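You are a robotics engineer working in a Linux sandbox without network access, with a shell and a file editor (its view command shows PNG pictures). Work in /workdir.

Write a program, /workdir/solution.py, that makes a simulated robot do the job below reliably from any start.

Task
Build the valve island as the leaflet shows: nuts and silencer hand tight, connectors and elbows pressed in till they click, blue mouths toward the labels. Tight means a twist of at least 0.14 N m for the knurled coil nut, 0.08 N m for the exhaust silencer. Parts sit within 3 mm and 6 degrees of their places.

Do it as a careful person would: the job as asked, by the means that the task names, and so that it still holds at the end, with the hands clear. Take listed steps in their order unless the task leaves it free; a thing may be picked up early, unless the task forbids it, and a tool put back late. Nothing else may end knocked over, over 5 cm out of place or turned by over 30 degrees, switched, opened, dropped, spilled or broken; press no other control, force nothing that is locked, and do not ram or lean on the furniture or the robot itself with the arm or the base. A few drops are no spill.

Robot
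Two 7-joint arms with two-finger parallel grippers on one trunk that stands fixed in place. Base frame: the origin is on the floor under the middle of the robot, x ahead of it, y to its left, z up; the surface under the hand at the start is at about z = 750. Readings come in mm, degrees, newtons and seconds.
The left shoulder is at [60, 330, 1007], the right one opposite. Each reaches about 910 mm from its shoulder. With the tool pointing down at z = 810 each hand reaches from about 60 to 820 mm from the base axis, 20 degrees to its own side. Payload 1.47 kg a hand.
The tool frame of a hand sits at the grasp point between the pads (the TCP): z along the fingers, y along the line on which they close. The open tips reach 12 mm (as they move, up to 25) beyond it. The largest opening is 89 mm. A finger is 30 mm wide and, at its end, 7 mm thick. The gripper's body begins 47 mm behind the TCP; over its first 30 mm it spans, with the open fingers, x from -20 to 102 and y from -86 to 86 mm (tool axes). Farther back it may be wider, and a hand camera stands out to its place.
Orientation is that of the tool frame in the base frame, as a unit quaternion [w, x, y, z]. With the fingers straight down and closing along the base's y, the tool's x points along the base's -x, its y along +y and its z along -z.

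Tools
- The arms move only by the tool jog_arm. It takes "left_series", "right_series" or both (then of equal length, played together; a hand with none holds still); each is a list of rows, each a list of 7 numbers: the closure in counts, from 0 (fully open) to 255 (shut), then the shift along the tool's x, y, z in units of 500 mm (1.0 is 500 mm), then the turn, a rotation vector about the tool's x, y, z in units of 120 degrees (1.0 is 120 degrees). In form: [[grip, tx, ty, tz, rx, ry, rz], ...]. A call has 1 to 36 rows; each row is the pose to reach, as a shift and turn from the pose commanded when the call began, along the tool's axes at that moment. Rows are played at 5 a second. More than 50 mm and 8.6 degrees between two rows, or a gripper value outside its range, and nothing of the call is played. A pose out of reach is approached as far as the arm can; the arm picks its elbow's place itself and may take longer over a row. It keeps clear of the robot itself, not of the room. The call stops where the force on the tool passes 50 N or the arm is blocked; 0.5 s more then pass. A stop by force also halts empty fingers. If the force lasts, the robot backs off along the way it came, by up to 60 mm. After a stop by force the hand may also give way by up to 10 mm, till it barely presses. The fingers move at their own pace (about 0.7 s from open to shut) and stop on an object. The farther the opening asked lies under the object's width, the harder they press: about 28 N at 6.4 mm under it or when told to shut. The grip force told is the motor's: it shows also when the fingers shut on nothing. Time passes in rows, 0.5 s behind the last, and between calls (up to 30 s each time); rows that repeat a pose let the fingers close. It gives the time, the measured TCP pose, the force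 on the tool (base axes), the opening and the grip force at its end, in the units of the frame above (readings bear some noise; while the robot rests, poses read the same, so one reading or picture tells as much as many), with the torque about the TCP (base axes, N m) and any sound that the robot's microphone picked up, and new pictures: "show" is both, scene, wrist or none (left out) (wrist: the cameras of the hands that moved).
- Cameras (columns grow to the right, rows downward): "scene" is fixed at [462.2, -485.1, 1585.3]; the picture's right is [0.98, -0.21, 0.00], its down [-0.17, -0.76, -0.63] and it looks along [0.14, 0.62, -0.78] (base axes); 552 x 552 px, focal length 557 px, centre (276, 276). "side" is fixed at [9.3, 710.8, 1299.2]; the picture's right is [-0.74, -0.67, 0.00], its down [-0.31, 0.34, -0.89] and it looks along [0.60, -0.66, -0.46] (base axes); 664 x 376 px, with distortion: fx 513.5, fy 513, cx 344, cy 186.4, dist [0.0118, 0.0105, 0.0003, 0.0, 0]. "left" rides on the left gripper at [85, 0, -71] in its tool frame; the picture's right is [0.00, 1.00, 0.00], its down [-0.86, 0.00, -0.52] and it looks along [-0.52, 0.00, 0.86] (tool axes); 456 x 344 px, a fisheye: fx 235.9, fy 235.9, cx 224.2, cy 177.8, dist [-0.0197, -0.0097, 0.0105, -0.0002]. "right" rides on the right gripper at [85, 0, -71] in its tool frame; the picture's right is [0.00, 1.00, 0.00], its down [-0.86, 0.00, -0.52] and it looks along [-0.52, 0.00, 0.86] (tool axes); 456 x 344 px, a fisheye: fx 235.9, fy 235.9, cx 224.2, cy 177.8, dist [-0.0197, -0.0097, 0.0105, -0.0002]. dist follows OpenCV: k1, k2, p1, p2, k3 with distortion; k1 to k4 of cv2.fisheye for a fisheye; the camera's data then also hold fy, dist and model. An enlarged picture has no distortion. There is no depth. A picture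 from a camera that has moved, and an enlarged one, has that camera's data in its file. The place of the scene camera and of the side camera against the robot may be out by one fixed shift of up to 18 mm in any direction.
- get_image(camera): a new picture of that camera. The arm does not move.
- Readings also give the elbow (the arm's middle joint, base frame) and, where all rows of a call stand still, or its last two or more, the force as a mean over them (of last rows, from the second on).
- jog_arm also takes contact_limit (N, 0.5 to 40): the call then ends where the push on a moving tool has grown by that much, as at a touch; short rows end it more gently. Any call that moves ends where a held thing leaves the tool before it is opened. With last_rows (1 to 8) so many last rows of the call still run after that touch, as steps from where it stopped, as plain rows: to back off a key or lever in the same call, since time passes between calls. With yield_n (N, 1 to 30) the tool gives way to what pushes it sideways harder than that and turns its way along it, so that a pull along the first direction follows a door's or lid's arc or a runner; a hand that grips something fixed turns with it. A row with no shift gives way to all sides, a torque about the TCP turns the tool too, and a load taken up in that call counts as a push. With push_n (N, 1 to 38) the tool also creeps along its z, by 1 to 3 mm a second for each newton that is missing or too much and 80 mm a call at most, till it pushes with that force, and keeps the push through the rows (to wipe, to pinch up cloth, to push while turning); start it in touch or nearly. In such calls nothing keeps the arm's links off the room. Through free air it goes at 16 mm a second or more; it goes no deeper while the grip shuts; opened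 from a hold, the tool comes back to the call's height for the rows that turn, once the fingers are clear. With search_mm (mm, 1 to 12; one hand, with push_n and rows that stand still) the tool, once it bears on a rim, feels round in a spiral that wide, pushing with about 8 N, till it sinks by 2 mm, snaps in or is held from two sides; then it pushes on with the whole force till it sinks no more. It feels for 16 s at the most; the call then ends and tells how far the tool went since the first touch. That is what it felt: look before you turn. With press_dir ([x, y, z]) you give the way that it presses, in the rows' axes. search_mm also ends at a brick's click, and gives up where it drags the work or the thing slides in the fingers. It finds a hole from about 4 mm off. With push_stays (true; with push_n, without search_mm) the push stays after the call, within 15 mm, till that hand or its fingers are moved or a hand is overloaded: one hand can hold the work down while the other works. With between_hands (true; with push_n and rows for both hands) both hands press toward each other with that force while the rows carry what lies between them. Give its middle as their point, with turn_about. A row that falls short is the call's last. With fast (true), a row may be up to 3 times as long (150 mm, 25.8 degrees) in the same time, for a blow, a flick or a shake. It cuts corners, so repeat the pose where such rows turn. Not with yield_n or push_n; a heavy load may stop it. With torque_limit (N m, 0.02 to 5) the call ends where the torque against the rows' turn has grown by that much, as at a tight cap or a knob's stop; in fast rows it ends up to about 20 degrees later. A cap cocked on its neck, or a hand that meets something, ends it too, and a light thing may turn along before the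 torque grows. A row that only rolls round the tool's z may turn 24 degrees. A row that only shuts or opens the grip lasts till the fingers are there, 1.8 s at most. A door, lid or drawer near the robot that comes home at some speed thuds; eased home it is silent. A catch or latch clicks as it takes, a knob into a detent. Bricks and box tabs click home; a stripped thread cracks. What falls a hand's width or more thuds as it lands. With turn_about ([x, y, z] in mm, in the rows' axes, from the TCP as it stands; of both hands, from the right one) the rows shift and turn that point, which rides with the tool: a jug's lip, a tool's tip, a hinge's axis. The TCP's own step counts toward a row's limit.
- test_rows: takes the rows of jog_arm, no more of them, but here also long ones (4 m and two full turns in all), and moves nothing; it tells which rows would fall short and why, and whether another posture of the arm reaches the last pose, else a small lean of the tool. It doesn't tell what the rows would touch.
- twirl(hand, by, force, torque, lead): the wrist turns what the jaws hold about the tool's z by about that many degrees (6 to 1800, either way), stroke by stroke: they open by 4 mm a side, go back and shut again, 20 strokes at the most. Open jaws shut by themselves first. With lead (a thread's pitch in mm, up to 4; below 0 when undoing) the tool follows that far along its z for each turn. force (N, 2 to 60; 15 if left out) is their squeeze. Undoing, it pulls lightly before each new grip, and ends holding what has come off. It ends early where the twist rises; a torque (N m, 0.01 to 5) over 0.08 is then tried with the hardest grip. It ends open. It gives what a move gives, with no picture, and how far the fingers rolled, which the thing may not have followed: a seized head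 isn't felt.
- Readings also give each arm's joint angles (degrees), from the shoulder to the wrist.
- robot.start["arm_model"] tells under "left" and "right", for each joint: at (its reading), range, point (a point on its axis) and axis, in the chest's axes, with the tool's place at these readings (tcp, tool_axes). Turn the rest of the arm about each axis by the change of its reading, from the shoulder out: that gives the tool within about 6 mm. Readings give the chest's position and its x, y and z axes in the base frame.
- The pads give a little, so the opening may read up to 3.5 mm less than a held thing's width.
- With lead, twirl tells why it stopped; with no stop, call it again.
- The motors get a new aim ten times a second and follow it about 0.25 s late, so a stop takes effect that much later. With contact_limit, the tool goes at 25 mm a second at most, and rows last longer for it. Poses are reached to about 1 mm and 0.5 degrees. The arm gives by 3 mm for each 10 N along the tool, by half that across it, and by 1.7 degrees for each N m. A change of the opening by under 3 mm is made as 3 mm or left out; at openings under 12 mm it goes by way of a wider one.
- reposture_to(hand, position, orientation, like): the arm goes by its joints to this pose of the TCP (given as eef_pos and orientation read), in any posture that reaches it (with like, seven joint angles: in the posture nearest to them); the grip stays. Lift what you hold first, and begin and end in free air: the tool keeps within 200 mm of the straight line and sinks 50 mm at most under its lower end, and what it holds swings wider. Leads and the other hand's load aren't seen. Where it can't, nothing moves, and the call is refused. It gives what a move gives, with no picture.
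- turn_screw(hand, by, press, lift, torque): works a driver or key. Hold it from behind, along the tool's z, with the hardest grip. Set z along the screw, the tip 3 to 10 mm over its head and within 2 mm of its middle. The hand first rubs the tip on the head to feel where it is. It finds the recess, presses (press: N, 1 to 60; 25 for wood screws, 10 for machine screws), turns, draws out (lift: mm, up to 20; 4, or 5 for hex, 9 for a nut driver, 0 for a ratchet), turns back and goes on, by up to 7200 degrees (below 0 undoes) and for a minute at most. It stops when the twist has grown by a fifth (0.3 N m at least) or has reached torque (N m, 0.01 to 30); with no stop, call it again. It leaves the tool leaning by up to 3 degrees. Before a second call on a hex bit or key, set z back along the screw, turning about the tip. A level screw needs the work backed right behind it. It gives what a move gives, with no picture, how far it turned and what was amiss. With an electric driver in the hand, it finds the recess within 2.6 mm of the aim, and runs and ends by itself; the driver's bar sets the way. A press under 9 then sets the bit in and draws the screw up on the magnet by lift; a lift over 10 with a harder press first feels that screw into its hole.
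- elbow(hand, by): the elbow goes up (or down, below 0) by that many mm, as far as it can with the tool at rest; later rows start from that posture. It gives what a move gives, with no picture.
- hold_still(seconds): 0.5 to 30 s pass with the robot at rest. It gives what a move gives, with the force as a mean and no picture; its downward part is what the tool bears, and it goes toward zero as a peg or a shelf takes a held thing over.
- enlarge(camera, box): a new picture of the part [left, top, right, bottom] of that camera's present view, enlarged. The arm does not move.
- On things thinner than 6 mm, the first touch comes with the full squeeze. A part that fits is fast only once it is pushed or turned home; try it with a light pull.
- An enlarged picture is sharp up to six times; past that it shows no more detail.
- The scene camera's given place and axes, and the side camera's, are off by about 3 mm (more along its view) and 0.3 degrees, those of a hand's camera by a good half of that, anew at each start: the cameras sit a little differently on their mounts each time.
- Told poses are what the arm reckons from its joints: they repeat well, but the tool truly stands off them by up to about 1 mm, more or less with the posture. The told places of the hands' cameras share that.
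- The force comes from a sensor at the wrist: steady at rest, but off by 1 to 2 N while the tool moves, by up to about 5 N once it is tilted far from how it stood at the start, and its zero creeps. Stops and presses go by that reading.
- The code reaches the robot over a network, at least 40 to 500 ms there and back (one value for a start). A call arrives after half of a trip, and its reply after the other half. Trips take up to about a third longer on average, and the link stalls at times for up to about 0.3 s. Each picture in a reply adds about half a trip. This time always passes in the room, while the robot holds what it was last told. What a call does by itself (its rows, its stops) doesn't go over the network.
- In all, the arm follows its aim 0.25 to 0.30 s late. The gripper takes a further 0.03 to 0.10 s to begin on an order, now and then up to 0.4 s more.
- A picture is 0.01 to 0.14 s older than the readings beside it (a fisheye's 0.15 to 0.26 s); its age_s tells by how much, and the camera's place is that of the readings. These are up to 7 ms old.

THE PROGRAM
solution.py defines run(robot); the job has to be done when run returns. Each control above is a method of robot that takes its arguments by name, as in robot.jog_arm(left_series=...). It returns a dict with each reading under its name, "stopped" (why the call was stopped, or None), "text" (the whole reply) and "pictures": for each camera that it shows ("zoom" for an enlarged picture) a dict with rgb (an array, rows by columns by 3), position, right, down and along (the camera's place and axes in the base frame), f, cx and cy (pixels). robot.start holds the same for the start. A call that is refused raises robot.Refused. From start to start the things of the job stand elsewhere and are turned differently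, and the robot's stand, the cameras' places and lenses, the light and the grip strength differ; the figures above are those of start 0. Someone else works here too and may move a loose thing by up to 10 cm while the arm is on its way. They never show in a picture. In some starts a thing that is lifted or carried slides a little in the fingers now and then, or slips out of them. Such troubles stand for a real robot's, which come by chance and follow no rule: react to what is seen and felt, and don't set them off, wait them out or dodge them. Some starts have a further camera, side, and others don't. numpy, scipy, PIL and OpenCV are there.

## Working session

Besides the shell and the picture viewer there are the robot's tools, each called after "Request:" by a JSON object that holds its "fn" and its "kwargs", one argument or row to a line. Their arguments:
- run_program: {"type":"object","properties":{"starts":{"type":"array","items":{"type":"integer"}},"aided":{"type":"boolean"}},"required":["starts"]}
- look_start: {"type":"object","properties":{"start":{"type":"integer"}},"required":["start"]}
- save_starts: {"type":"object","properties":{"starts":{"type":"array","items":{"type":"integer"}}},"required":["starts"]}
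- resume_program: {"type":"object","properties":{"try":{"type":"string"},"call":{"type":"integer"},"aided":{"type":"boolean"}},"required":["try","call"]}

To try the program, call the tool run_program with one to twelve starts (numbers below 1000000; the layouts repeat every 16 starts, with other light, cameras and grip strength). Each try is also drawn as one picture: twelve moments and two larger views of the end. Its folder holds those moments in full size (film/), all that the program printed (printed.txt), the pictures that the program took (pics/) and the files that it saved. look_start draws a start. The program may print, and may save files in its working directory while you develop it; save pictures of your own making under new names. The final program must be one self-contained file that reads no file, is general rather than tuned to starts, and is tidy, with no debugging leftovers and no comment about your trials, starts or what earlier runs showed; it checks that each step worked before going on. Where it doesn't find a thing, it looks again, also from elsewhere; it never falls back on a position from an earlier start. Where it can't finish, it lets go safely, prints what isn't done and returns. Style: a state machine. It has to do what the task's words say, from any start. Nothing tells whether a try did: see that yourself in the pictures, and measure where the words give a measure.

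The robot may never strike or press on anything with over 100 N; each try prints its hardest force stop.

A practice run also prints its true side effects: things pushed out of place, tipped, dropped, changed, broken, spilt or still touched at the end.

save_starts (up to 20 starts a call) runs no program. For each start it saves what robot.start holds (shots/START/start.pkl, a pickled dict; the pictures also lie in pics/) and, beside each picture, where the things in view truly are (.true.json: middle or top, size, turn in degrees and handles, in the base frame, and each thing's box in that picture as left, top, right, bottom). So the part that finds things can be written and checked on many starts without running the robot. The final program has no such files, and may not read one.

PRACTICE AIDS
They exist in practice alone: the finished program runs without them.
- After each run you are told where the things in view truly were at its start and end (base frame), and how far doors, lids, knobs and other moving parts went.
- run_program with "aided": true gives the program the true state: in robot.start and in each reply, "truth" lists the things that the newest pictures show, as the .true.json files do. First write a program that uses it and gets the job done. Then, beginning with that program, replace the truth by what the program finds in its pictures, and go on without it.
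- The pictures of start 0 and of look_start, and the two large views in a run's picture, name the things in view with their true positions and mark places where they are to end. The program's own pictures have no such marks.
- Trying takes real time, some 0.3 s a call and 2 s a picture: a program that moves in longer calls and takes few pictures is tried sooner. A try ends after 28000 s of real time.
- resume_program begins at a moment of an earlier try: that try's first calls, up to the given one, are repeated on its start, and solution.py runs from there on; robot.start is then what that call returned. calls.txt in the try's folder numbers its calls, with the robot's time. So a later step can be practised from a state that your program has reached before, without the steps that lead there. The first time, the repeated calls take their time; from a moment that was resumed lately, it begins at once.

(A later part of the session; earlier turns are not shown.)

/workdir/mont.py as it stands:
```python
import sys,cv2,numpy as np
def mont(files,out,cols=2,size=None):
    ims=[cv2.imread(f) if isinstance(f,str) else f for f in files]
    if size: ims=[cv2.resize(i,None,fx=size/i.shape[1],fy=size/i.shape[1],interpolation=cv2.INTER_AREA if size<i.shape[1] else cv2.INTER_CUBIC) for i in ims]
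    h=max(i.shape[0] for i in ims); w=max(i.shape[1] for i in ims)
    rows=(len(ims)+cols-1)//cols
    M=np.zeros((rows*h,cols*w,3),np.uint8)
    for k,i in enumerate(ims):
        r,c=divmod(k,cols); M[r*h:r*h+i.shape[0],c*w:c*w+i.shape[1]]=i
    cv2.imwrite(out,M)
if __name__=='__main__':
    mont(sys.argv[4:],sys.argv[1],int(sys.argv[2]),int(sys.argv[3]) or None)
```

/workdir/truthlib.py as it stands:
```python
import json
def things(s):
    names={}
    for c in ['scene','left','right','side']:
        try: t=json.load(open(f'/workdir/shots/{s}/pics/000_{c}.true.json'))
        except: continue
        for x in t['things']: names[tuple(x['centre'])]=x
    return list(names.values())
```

View /workdir/tmp/a.png

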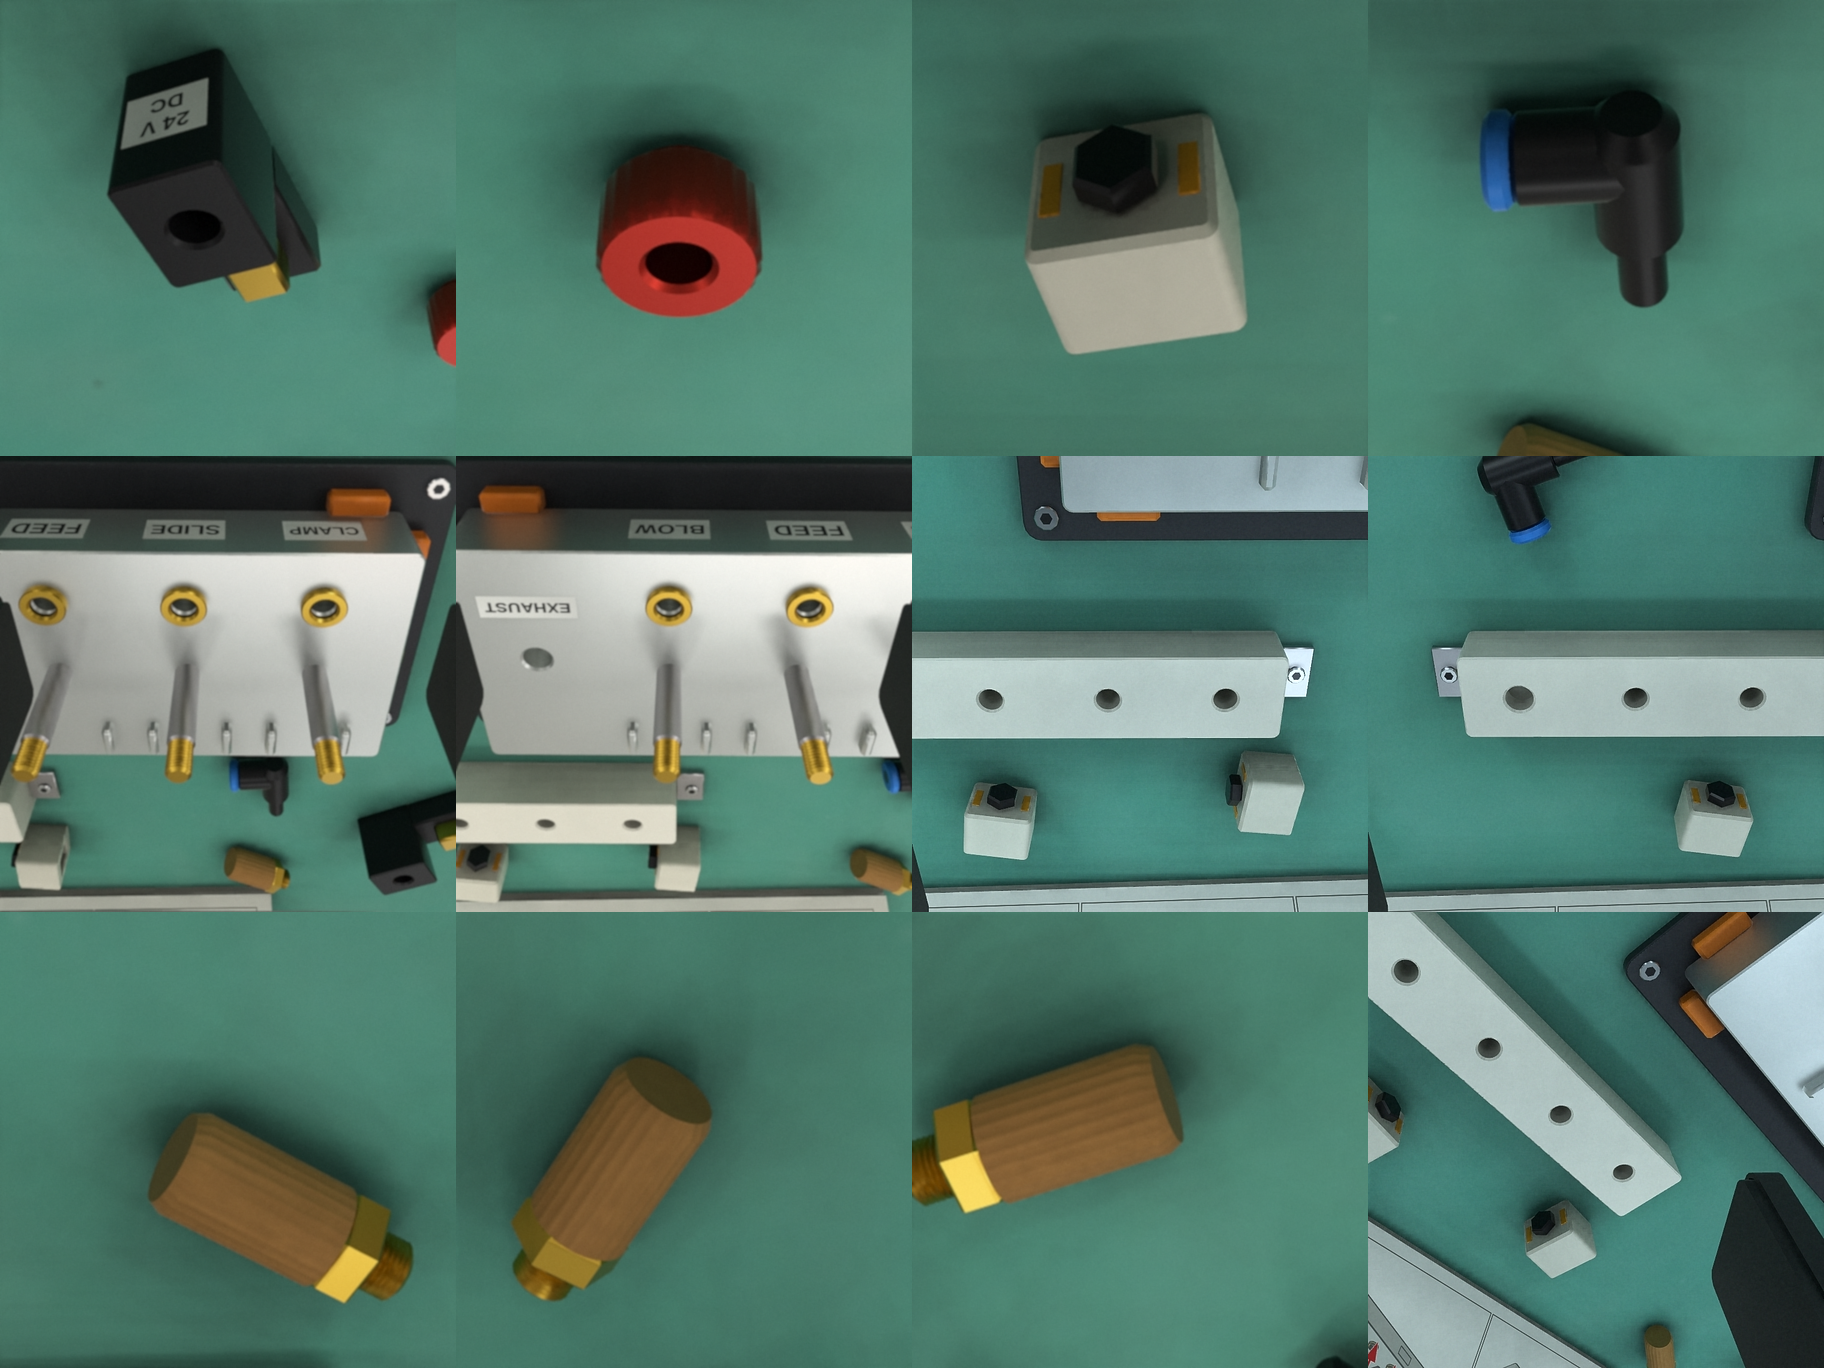

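View /workdir/tmp/b.png

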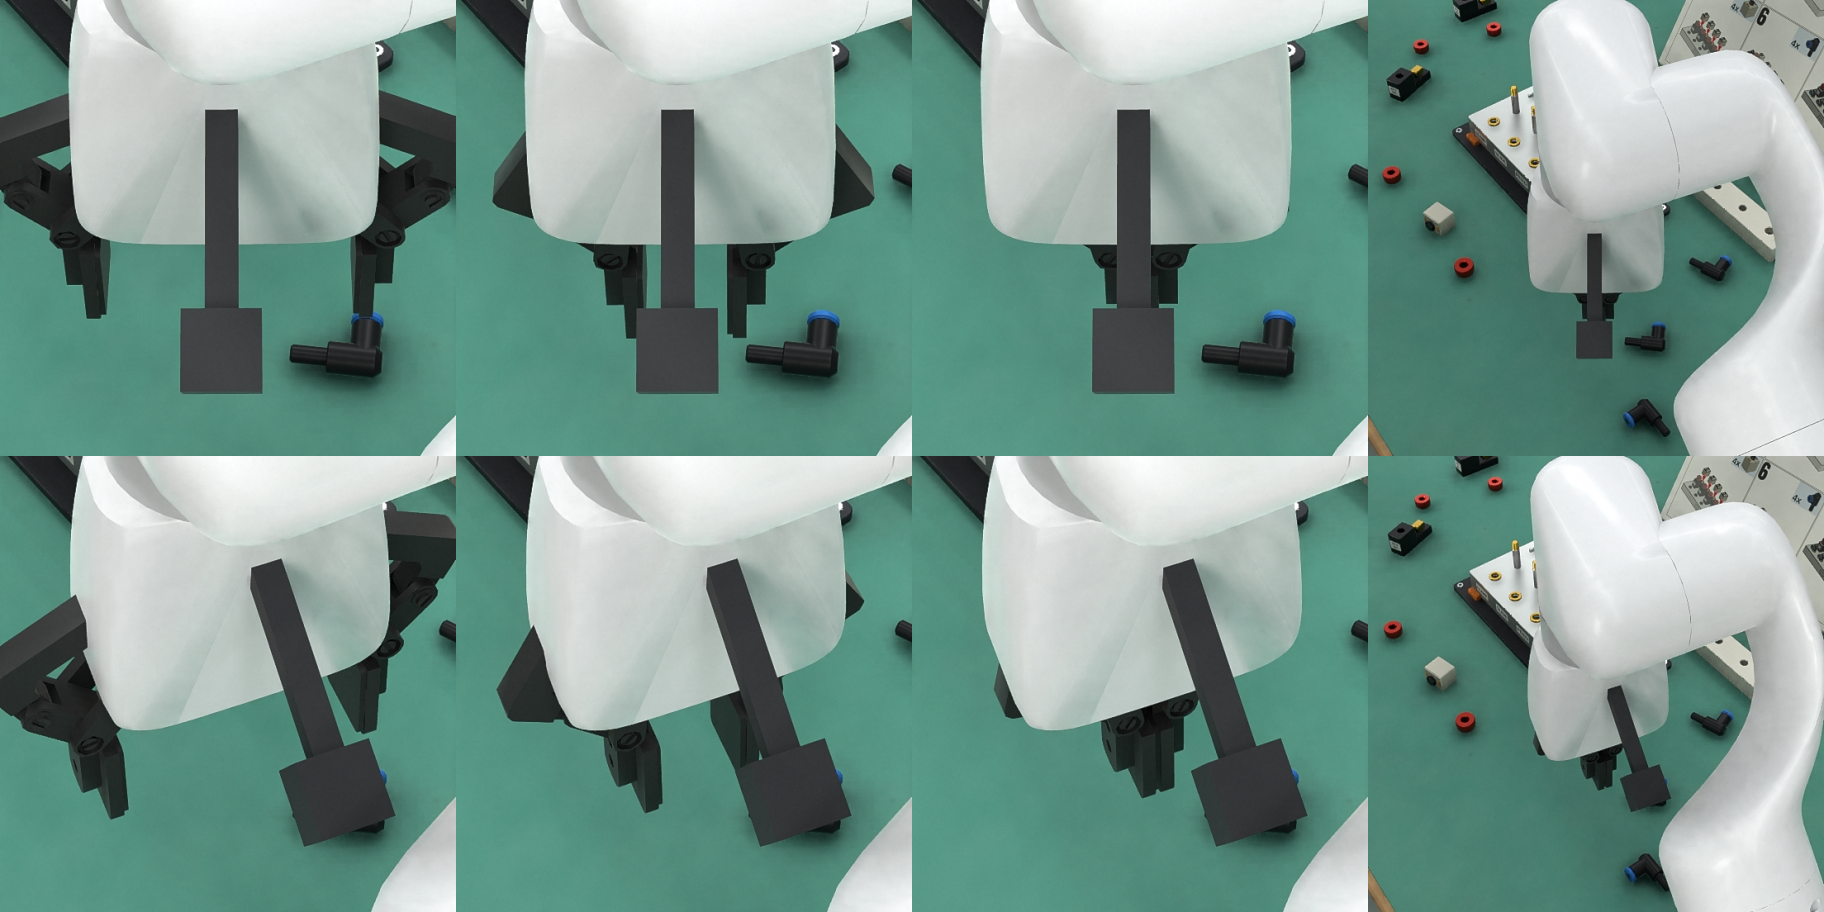

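```bash
cd /workdir; cat > dev/an.py <<'EOF'
import pickle,numpy as np,cv2,glob,sys
from scipy.spatial.transform import Rotation as Rot
from scipy.optimize import least_squares
np.set_printoptions(precision=2,suppress=True,linewidth=170)
def load(f):
    d=pickle.load(open(f,'rb')); return d
def ray(c,u,v):
    d=c['along']+c['right']*(u-c['cx'])/c['f']+c['down']*(v-c['cy'])/c['f']; return d/np.linalg.norm(d)
def onz(c,u,v,z):
    d=ray(c,u,v); return c['position']+d*(z-c['position'][2])/d[2]
def tri(obs):
    A=np.zeros((3,3));b=np.zeros(3)
    for c,u,v in obs:
        d=ray(c,u,v); M=np.eye(3)-np.outer(d,d); A+=M; b+=M@c['position']
    X=np.linalg.solve(A,b)
    return X,[round(float(np.linalg.norm(np.cross(X-c['position'],ray(c,u,v)))),2) for c,u,v in obs]
EOF
python3 - <<'EOF'
import sys; sys.path.insert(0,'dev')
from an import *
P=lambda n:load(f'runs/004_start6/{n}.pkl')['pic']
A0,A90,A180,A270=[P(f'manA_{y}') for y in (0,90,180,270)]
B0,B90,B180,B270=[P(f'manB_{y}') for y in (0,90,180,270)]
print(A0['position'],A0['right'],A0['down'],A0['along'],A0['f'],A0['cx'],A0['cy'])
print('ring1',tri([(A0,335,160),(A90,770-456,320),(A180,1048-912,314),(A270,1496-1368,153)]))
print('ring2',tri([(A0,184,159),(A90,780-456,205),(A180,1179-912,315),(A270,1505-1368,277)]))
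print('ring3',tri([(A0,32,157),(A90,793-456,61),(A180,1311-912,317),(A270,1513-1368,380)]))
print('ring4',tri([(B0,215,615-456),(B90,780-456,687-456),(B180,1152-912,773-456),(B270,1505-1368,709-456)]))
print('tip1',tri([(A0,343,323),(A90,675-456,397),(A180,1023-912,305),(A270,1607-1368,217)]))
print('tip2',tri([(A0,179,322),(A90,674-456,272),(A180,1188-912,307),(A270,1603-1368,354)]))
print('tip4',tri([(B0,213,778-456),(B90,677-456,758-456),(B180,1155-912,759-456),(B270,1605-1368,783-456)]))
print('exh',tri([(B0,72,685-456),(B90,701-456,543-456),(B180,1293-912,706-456),(B270,1586-1368,812-456)]))
for z in (778,):
    print('plate corners',onz(A0,441,95,z),onz(A0,396,357,z),onz(B270,1466-1368,861-456,z),onz(B270,1729-1368,861-456,z))
    print('ribs',[onz(A270,u-1368,v,z+4) for u,v in ((1703,110),(1751,110),(1695,198),(1690,245))])
Q=lambda n:load(f'runs/005_start6/{n}.pkl')['pic']
S0,S1,S2=Q('stripA_0'),Q('stripB_0'),Q('stripA_90')
print('h1',tri([(S0,1225-912,699-456),(S2,1623-1368,1172-912)]))
print('h2',tri([(S0,1108-912,699-456),(S2,1560-1368,1114-912)]))
print('h3',tri([(S0,990-912,699-456),(S2,1489-1368,1048-912),(S1,1752-1368,697-456)]))
z=772
print([onz(S1,u-1368,v-456,z) for u,v in ((1635,698),(1519,698),(1458,658),(1467,736))],[onz(S0,u-912,v-456,z) for u,v in ((1288,657),(1280,737))])
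print('tabs',onz(S0,1313-912,648-456,752),onz(S0,1308-912,696-456,752),onz(S1,1431-1368,648-456,752))
print('base',onz(S0,1026-912,540-456,756))
print('sil',[onz(Q('sil_0'),u,v-912,758) for u,v in ((170,1155),(400,1275))])
EOF
```

```text
[445.6 129.4 962.1] [-0.    1.    0.01] [ 0.85 -0.    0.52] [ 0.52  0.01 -0.85] 659.0 231.7 228.9
ring1 (array([530.87, 161.87, 782.83]), [0.43, 0.5, 0.34, 0.79])
ring2 (array([530.4 , 116.79, 782.52]), [0.65, 0.57, 0.37, 0.92])
ring3 (array([529.86,  71.37, 782.75]), [0.49, 0.69, 0.43, 0.68])
ring4 (array([530.16,  26.53, 782.39]), [0.71, 0.53, 0.46, 0.65])
tip1 (array([563.18, 161.4 , 819.67]), [0.25, 0.42, 0.62, 0.87])
tip2 (array([562.58, 116.37, 819.57]), [0.73, 0.73, 0.94, 1.04])
tip4 (array([562.66,  26.32, 818.84]), [0.75, 0.39, 1.11, 1.01])
exh (array([555.8 , -19.94, 780.02]), [0.63, 0.57, 0.53, 0.64])
plate corners [512.43 191.56 778.  ] [614.05 191.65 778.  ] [508.19 -46.37 778.  ] [610.37 -47.12 778.  ]
ribs [array([590.45, 174.86, 782.  ]), array([604.25, 174.84, 782.  ]), array([590.32, 146.21, 782.  ]), array([590.  , 129.01, 782.  ])]
h1 (array([679.86,   8.15, 775.71]), [1.3, 1.3])
h2 (array([680.45, -32.53, 774.76]), [1.28, 1.28])
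h3 (array([681.  , -74.28, 774.55]), [1.13, 1.67, 1.42])
[array([ 683.82, -116.73,  772.  ]), array([ 683.78, -158.5 ,  772.  ]), array([ 667.37, -178.5 ,  772.  ]), array([ 700.6 , -179.14,  772.  ])] [array([666.75,  29.54, 772.  ]), array([700.38,  30.75, 772.  ])]
tabs [673.81  43.93 752.  ] [695.09  45.05 752.  ] [ 673.94 -193.52  752.  ]
base [630.94 -58.96 756.  ]
sil [array([743.22, 131.3 , 758.  ]), array([764.26, 165.12, 758.  ])]
```

Request:
{"fn": "save_starts", "kwargs": {
  "starts": [16,17,18,19,20,21,22,23,24,25,26,27,28,29,30,31,32,33,34,35]
}}

```text
shots/16: start.pkl, pics/000_scene.true.json, pics/000_right.true.json, pics/000_left.true.json, pics/000_side.true.json
shots/17: start.pkl, pics/000_scene.true.json, pics/000_right.true.json, pics/000_left.true.json, pics/000_side.true.json
shots/18: start.pkl, pics/000_scene.true.json, pics/000_right.true.json, pics/000_left.true.json, pics/000_side.true.json
shots/19: start.pkl, pics/000_scene.true.json, pics/000_right.true.json, pics/000_left.true.json, pics/000_side.true.json
shots/20: start.pkl, pics/000_scene.true.json, pics/000_right.true.json, pics/000_left.true.json, pics/000_side.true.json
shots/21: start.pkl, pics/000_scene.true.json, pics/000_right.true.json, pics/000_left.true.json, pics/000_side.true.json
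shots/22: start.pkl, pics/000_scene.true.json, pics/000_right.true.json, pics/000_left.true.json, pics/000_side.true.json
shots/23: start.pkl, pics/000_scene.true.json, pics/000_right.true.json, pics/000_left.true.json, pics/000_side.true.json
shots/24: start.pkl, pics/000_scene.true.json, pics/000_right.true.json, pics/000_left.true.json, pics/000_side.true.json
shots/25: start.pkl, pics/000_scene.true.json, pics/000_right.true.json, pics/000_left.true.json, pics/000_side.true.json
shots/26: start.pkl, pics/000_scene.true.json, pics/000_right.true.json, pics/000_left.true.json, pics/000_side.true.json
shots/27: start.pkl, pics/000_scene.true.json, pics/000_right.true.json, pics/000_left.true.json, pics/000_side.true.json
shots/28: start.pkl, pics/000_scene.true.json, pics/000_right.true.json, pics/000_left.true.json, pics/000_side.true.json
shots/29: start.pkl, pics/000_scene.true.json, pics/000_right.true.json, pics/000_left.true.json, pics/000_side.true.json
shots/30: start.pkl, pics/000_scene.true.json, pics/000_right.true.json, pics/000_left.true.json, pics/000_side.true.json
shots/31: start.pkl, pics/000_scene.true.json, pics/000_right.true.json, pics/000_left.true.json, pics/000_side.true.json
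shots/32: start.pkl, pics/000_scene.true.json, pics/000_right.true.json, pics/000_left.true.json, pics/000_side.true.json
shots/33: start.pkl, pics/000_scene.true.json, pics/000_right.true.json, pics/000_left.true.json, pics/000_side.true.json
shots/34: start.pkl, pics/000_scene.true.json, pics/000_right.true.json, pics/000_left.true.json, pics/000_side.true.json
shots/35: start.pkl, pics/000_scene.true.json, pics/000_right.true.json, pics/000_left.true.json, pics/000_side.true.json
```

```bash
cd /workdir; python3 -c "
import pickle,cv2,numpy as np
from mont import mont
ims=[]
for s in range(36):
    d=pickle.load(open(f'shots/{s}/start.pkl','rb'))
    for h in ('left','right'):
        im=d['pictures'][h]['rgb'][40:300,50:406,::-1].copy(); cv2.putText(im,f'{s}{h[0]}',(3,15),0,.5,(255,255,255)); ims.append(im)
    if s>=16: print(s,list(d['pictures']),d['pictures']['left']['f'],d['pictures']['left']['cx'],d['pictures']['left']['rgb'].shape,d['left_eef_pos'],d['left_joint angles'],d['right_joint angles'])
mont(ims[:36],'tmp/a.png',6,320); mont(ims[36:],'tmp/b.png',6,320)
from truthlib import *
for s in (0,16,32,1,17): print(s,sorted(x['centre'][:2] for x in things(s) if x['name']=='valve coil'))
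"
```

```text
16 ['scene', 'right', 'left', 'side'] 235.9 224.2 (344, 456, 3) [472.0, 272.4, 1018.9] [75.9, -25.3, -57.8, 120.1, -22.0, 75.2, -153.3] [83.4, -16.9, -51.1, 119.9, -13.8, 71.3, -142.0]
17 ['scene', 'right', 'left', 'side'] 235.9 224.2 (344, 456, 3) [432.0, 165.8, 1022.0] [39.5, -14.3, -14.1, 122.3, -3.6, 71.6, -153.0] [63.9, -30.0, -25.1, 120.2, -12.3, 87.5, -137.6]
18 ['scene', 'right', 'left', 'side'] 235.9 224.2 (344, 456, 3) [420.7, 192.0, 1033.3] [38.8, -18.7, -15.5, 124.1, -5.1, 74.0, -154.5] [82.8, -22.9, -49.6, 118.6, -17.8, 77.2, -140.4]
19 ['scene', 'right', 'left', 'side'] 235.9 224.2 (344, 456, 3) [427.8, 177.0, 1036.2] [39.2, -16.1, -14.7, 121.6, -4.1, 74.1, -153.6] [79.3, -33.1, -45.4, 119.6, -23.0, 85.4, -139.1]
20 ['scene', 'right', 'left', 'side'] 235.9 224.2 (344, 456, 3) [396.5, 239.7, 1103.8] [35.2, -25.8, -15.2, 118.2, -6.5, 86.8, -158.1] [59.1, -22.1, -20.4, 115.4, -7.6, 85.5, -139.3]
21 ['scene', 'right', 'left', 'side'] 235.9 224.2 (344, 456, 3) [381.0, 89.5, 1099.7] [49.5, -15.1, -10.7, 110.5, -2.9, 84.2, -140.6] [63.6, -30.3, -25.1, 121.0, -12.4, 87.0, -137.6]
22 ['scene', 'right', 'left', 'side'] 235.9 224.2 (344, 456, 3) [472.8, 314.5, 1008.2] [-63.8, -24.8, 56.7, 122.2, 21.5, 73.1, 163.8] [2.8, 10.5, 27.2, 98.6, -5.0, 72.1, -148.8]
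23 ['scene', 'right', 'left', 'side'] 235.9 224.2 (344, 456, 3) [424.5, 185.0, 1070.2] [65.1, -21.6, -35.7, 116.9, -12.5, 81.2, -146.7] [31.4, -6.0, -1.8, 112.2, -0.2, 73.8, -150.2]
24 ['scene', 'right', 'left', 'side'] 235.9 224.2 (344, 456, 3) [451.2, 102.1, 1009.1] [27.4, -4.7, 2.7, 115.1, 0.2, 69.6, -150.0] [91.7, -46.6, -63.9, 122.8, -41.0, 84.1, -137.5]
25 ['scene', 'right', 'left', 'side'] 235.9 224.2 (344, 456, 3) [363.3, 146.0, 1094.1] [61.3, -26.2, -22.9, 118.9, -9.9, 85.6, -138.7] [81.5, -29.5, -46.9, 117.0, -21.3, 84.6, -139.1]
26 ['scene', 'right', 'left', 'side'] 235.9 224.2 (344, 456, 3) [433.8, 161.6, 1064.3] [39.8, -13.9, -13.7, 115.1, -3.3, 78.5, -152.8] [80.3, -31.0, -45.2, 115.2, -21.5, 87.8, -139.6]
27 ['scene', 'right', 'left', 'side'] 235.9 224.2 (344, 456, 3) [371.3, 126.3, 1078.5] [61.0, -22.6, -22.2, 119.0, -8.5, 82.3, -138.5] [62.7, -32.5, -24.7, 121.4, -12.8, 88.7, -138.0]
28 ['scene', 'right', 'left', 'side'] 235.9 224.2 (344, 456, 3) [347.7, 179.8, 1109.3] [52.1, -30.8, -17.3, 120.5, -8.8, 89.2, -142.9] [45.7, -15.6, -7.7, 114.5, -2.0, 80.9, -141.4]
29 ['scene', 'right', 'left', 'side'] 235.9 224.2 (344, 456, 3) [421.5, 191.7, 1013.9] [38.4, -18.1, -15.4, 126.9, -5.0, 70.7, -154.6] [57.1, -26.0, -19.8, 117.6, -8.5, 87.0, -140.3]
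30 ['scene', 'right', 'left', 'side'] 235.9 224.2 (344, 456, 3) [426.4, 179.3, 1066.5] [39.0, -16.7, -14.3, 117.2, -4.1, 79.0, -153.9] [91.5, -33.4, -64.4, 120.2, -30.6, 77.6, -141.4]
31 ['scene', 'right', 'left', 'side'] 235.9 224.2 (344, 456, 3) [451.0, 103.2, 1035.2] [27.5, -5.2, 2.5, 111.5, 0.3, 73.7, -150.1] [-65.2, -38.7, 52.7, 126.8, 30.3, 80.5, 155.1]
32 ['scene', 'right', 'left', 'side'] 235.9 224.2 (344, 456, 3) [311.1, 642.2, 1043.5] [-52.7, -15.3, 1.3, 120.2, 0.3, 75.0, 128.5] [45.1, -14.9, -7.0, 113.2, -1.8, 81.6, -141.4]
33 ['scene', 'right', 'left', 'side'] 235.9 224.2 (344, 456, 3) [409.9, 214.9, 1036.1] [37.7, -22.6, -16.4, 126.8, -6.4, 75.1, -155.8] [82.9, -22.5, -49.7, 118.8, -17.4, 76.9, -140.5]
34 ['scene', 'right', 'left', 'side'] 235.9 224.2 (344, 456, 3) [398.4, 235.8, 1097.3] [35.6, -25.4, -15.3, 119.0, -6.5, 85.7, -157.8] [84.2, -24.7, -48.8, 113.2, -18.5, 83.9, -139.8]
35 ['scene', 'right', 'left', 'side'] 235.9 224.2 (344, 456, 3) [358.7, 158.2, 1090.3] [61.5, -28.9, -23.6, 121.2, -11.0, 85.6, -138.5] [80.0, -33.2, -47.3, 123.4, -24.1, 81.1, -138.2]
0 [[426.0, 273.0], [671.0, 461.0], [722.0, 268.0], [732.0, 150.0]]
16 [[426.0, 273.0], [671.0, 461.0], [722.0, 268.0], [732.0, 150.0]]
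32 [[426.0, 273.0], [671.0, 461.0], [722.0, 268.0], [732.0, 150.0]]
1 [[365.0, 29.0], [453.0, 165.0], [565.0, 200.0], [629.0, 286.0]]
17 [[365.0, 29.0], [453.0, 166.0], [565.0, 200.0], [629.0, 286.0]]
```

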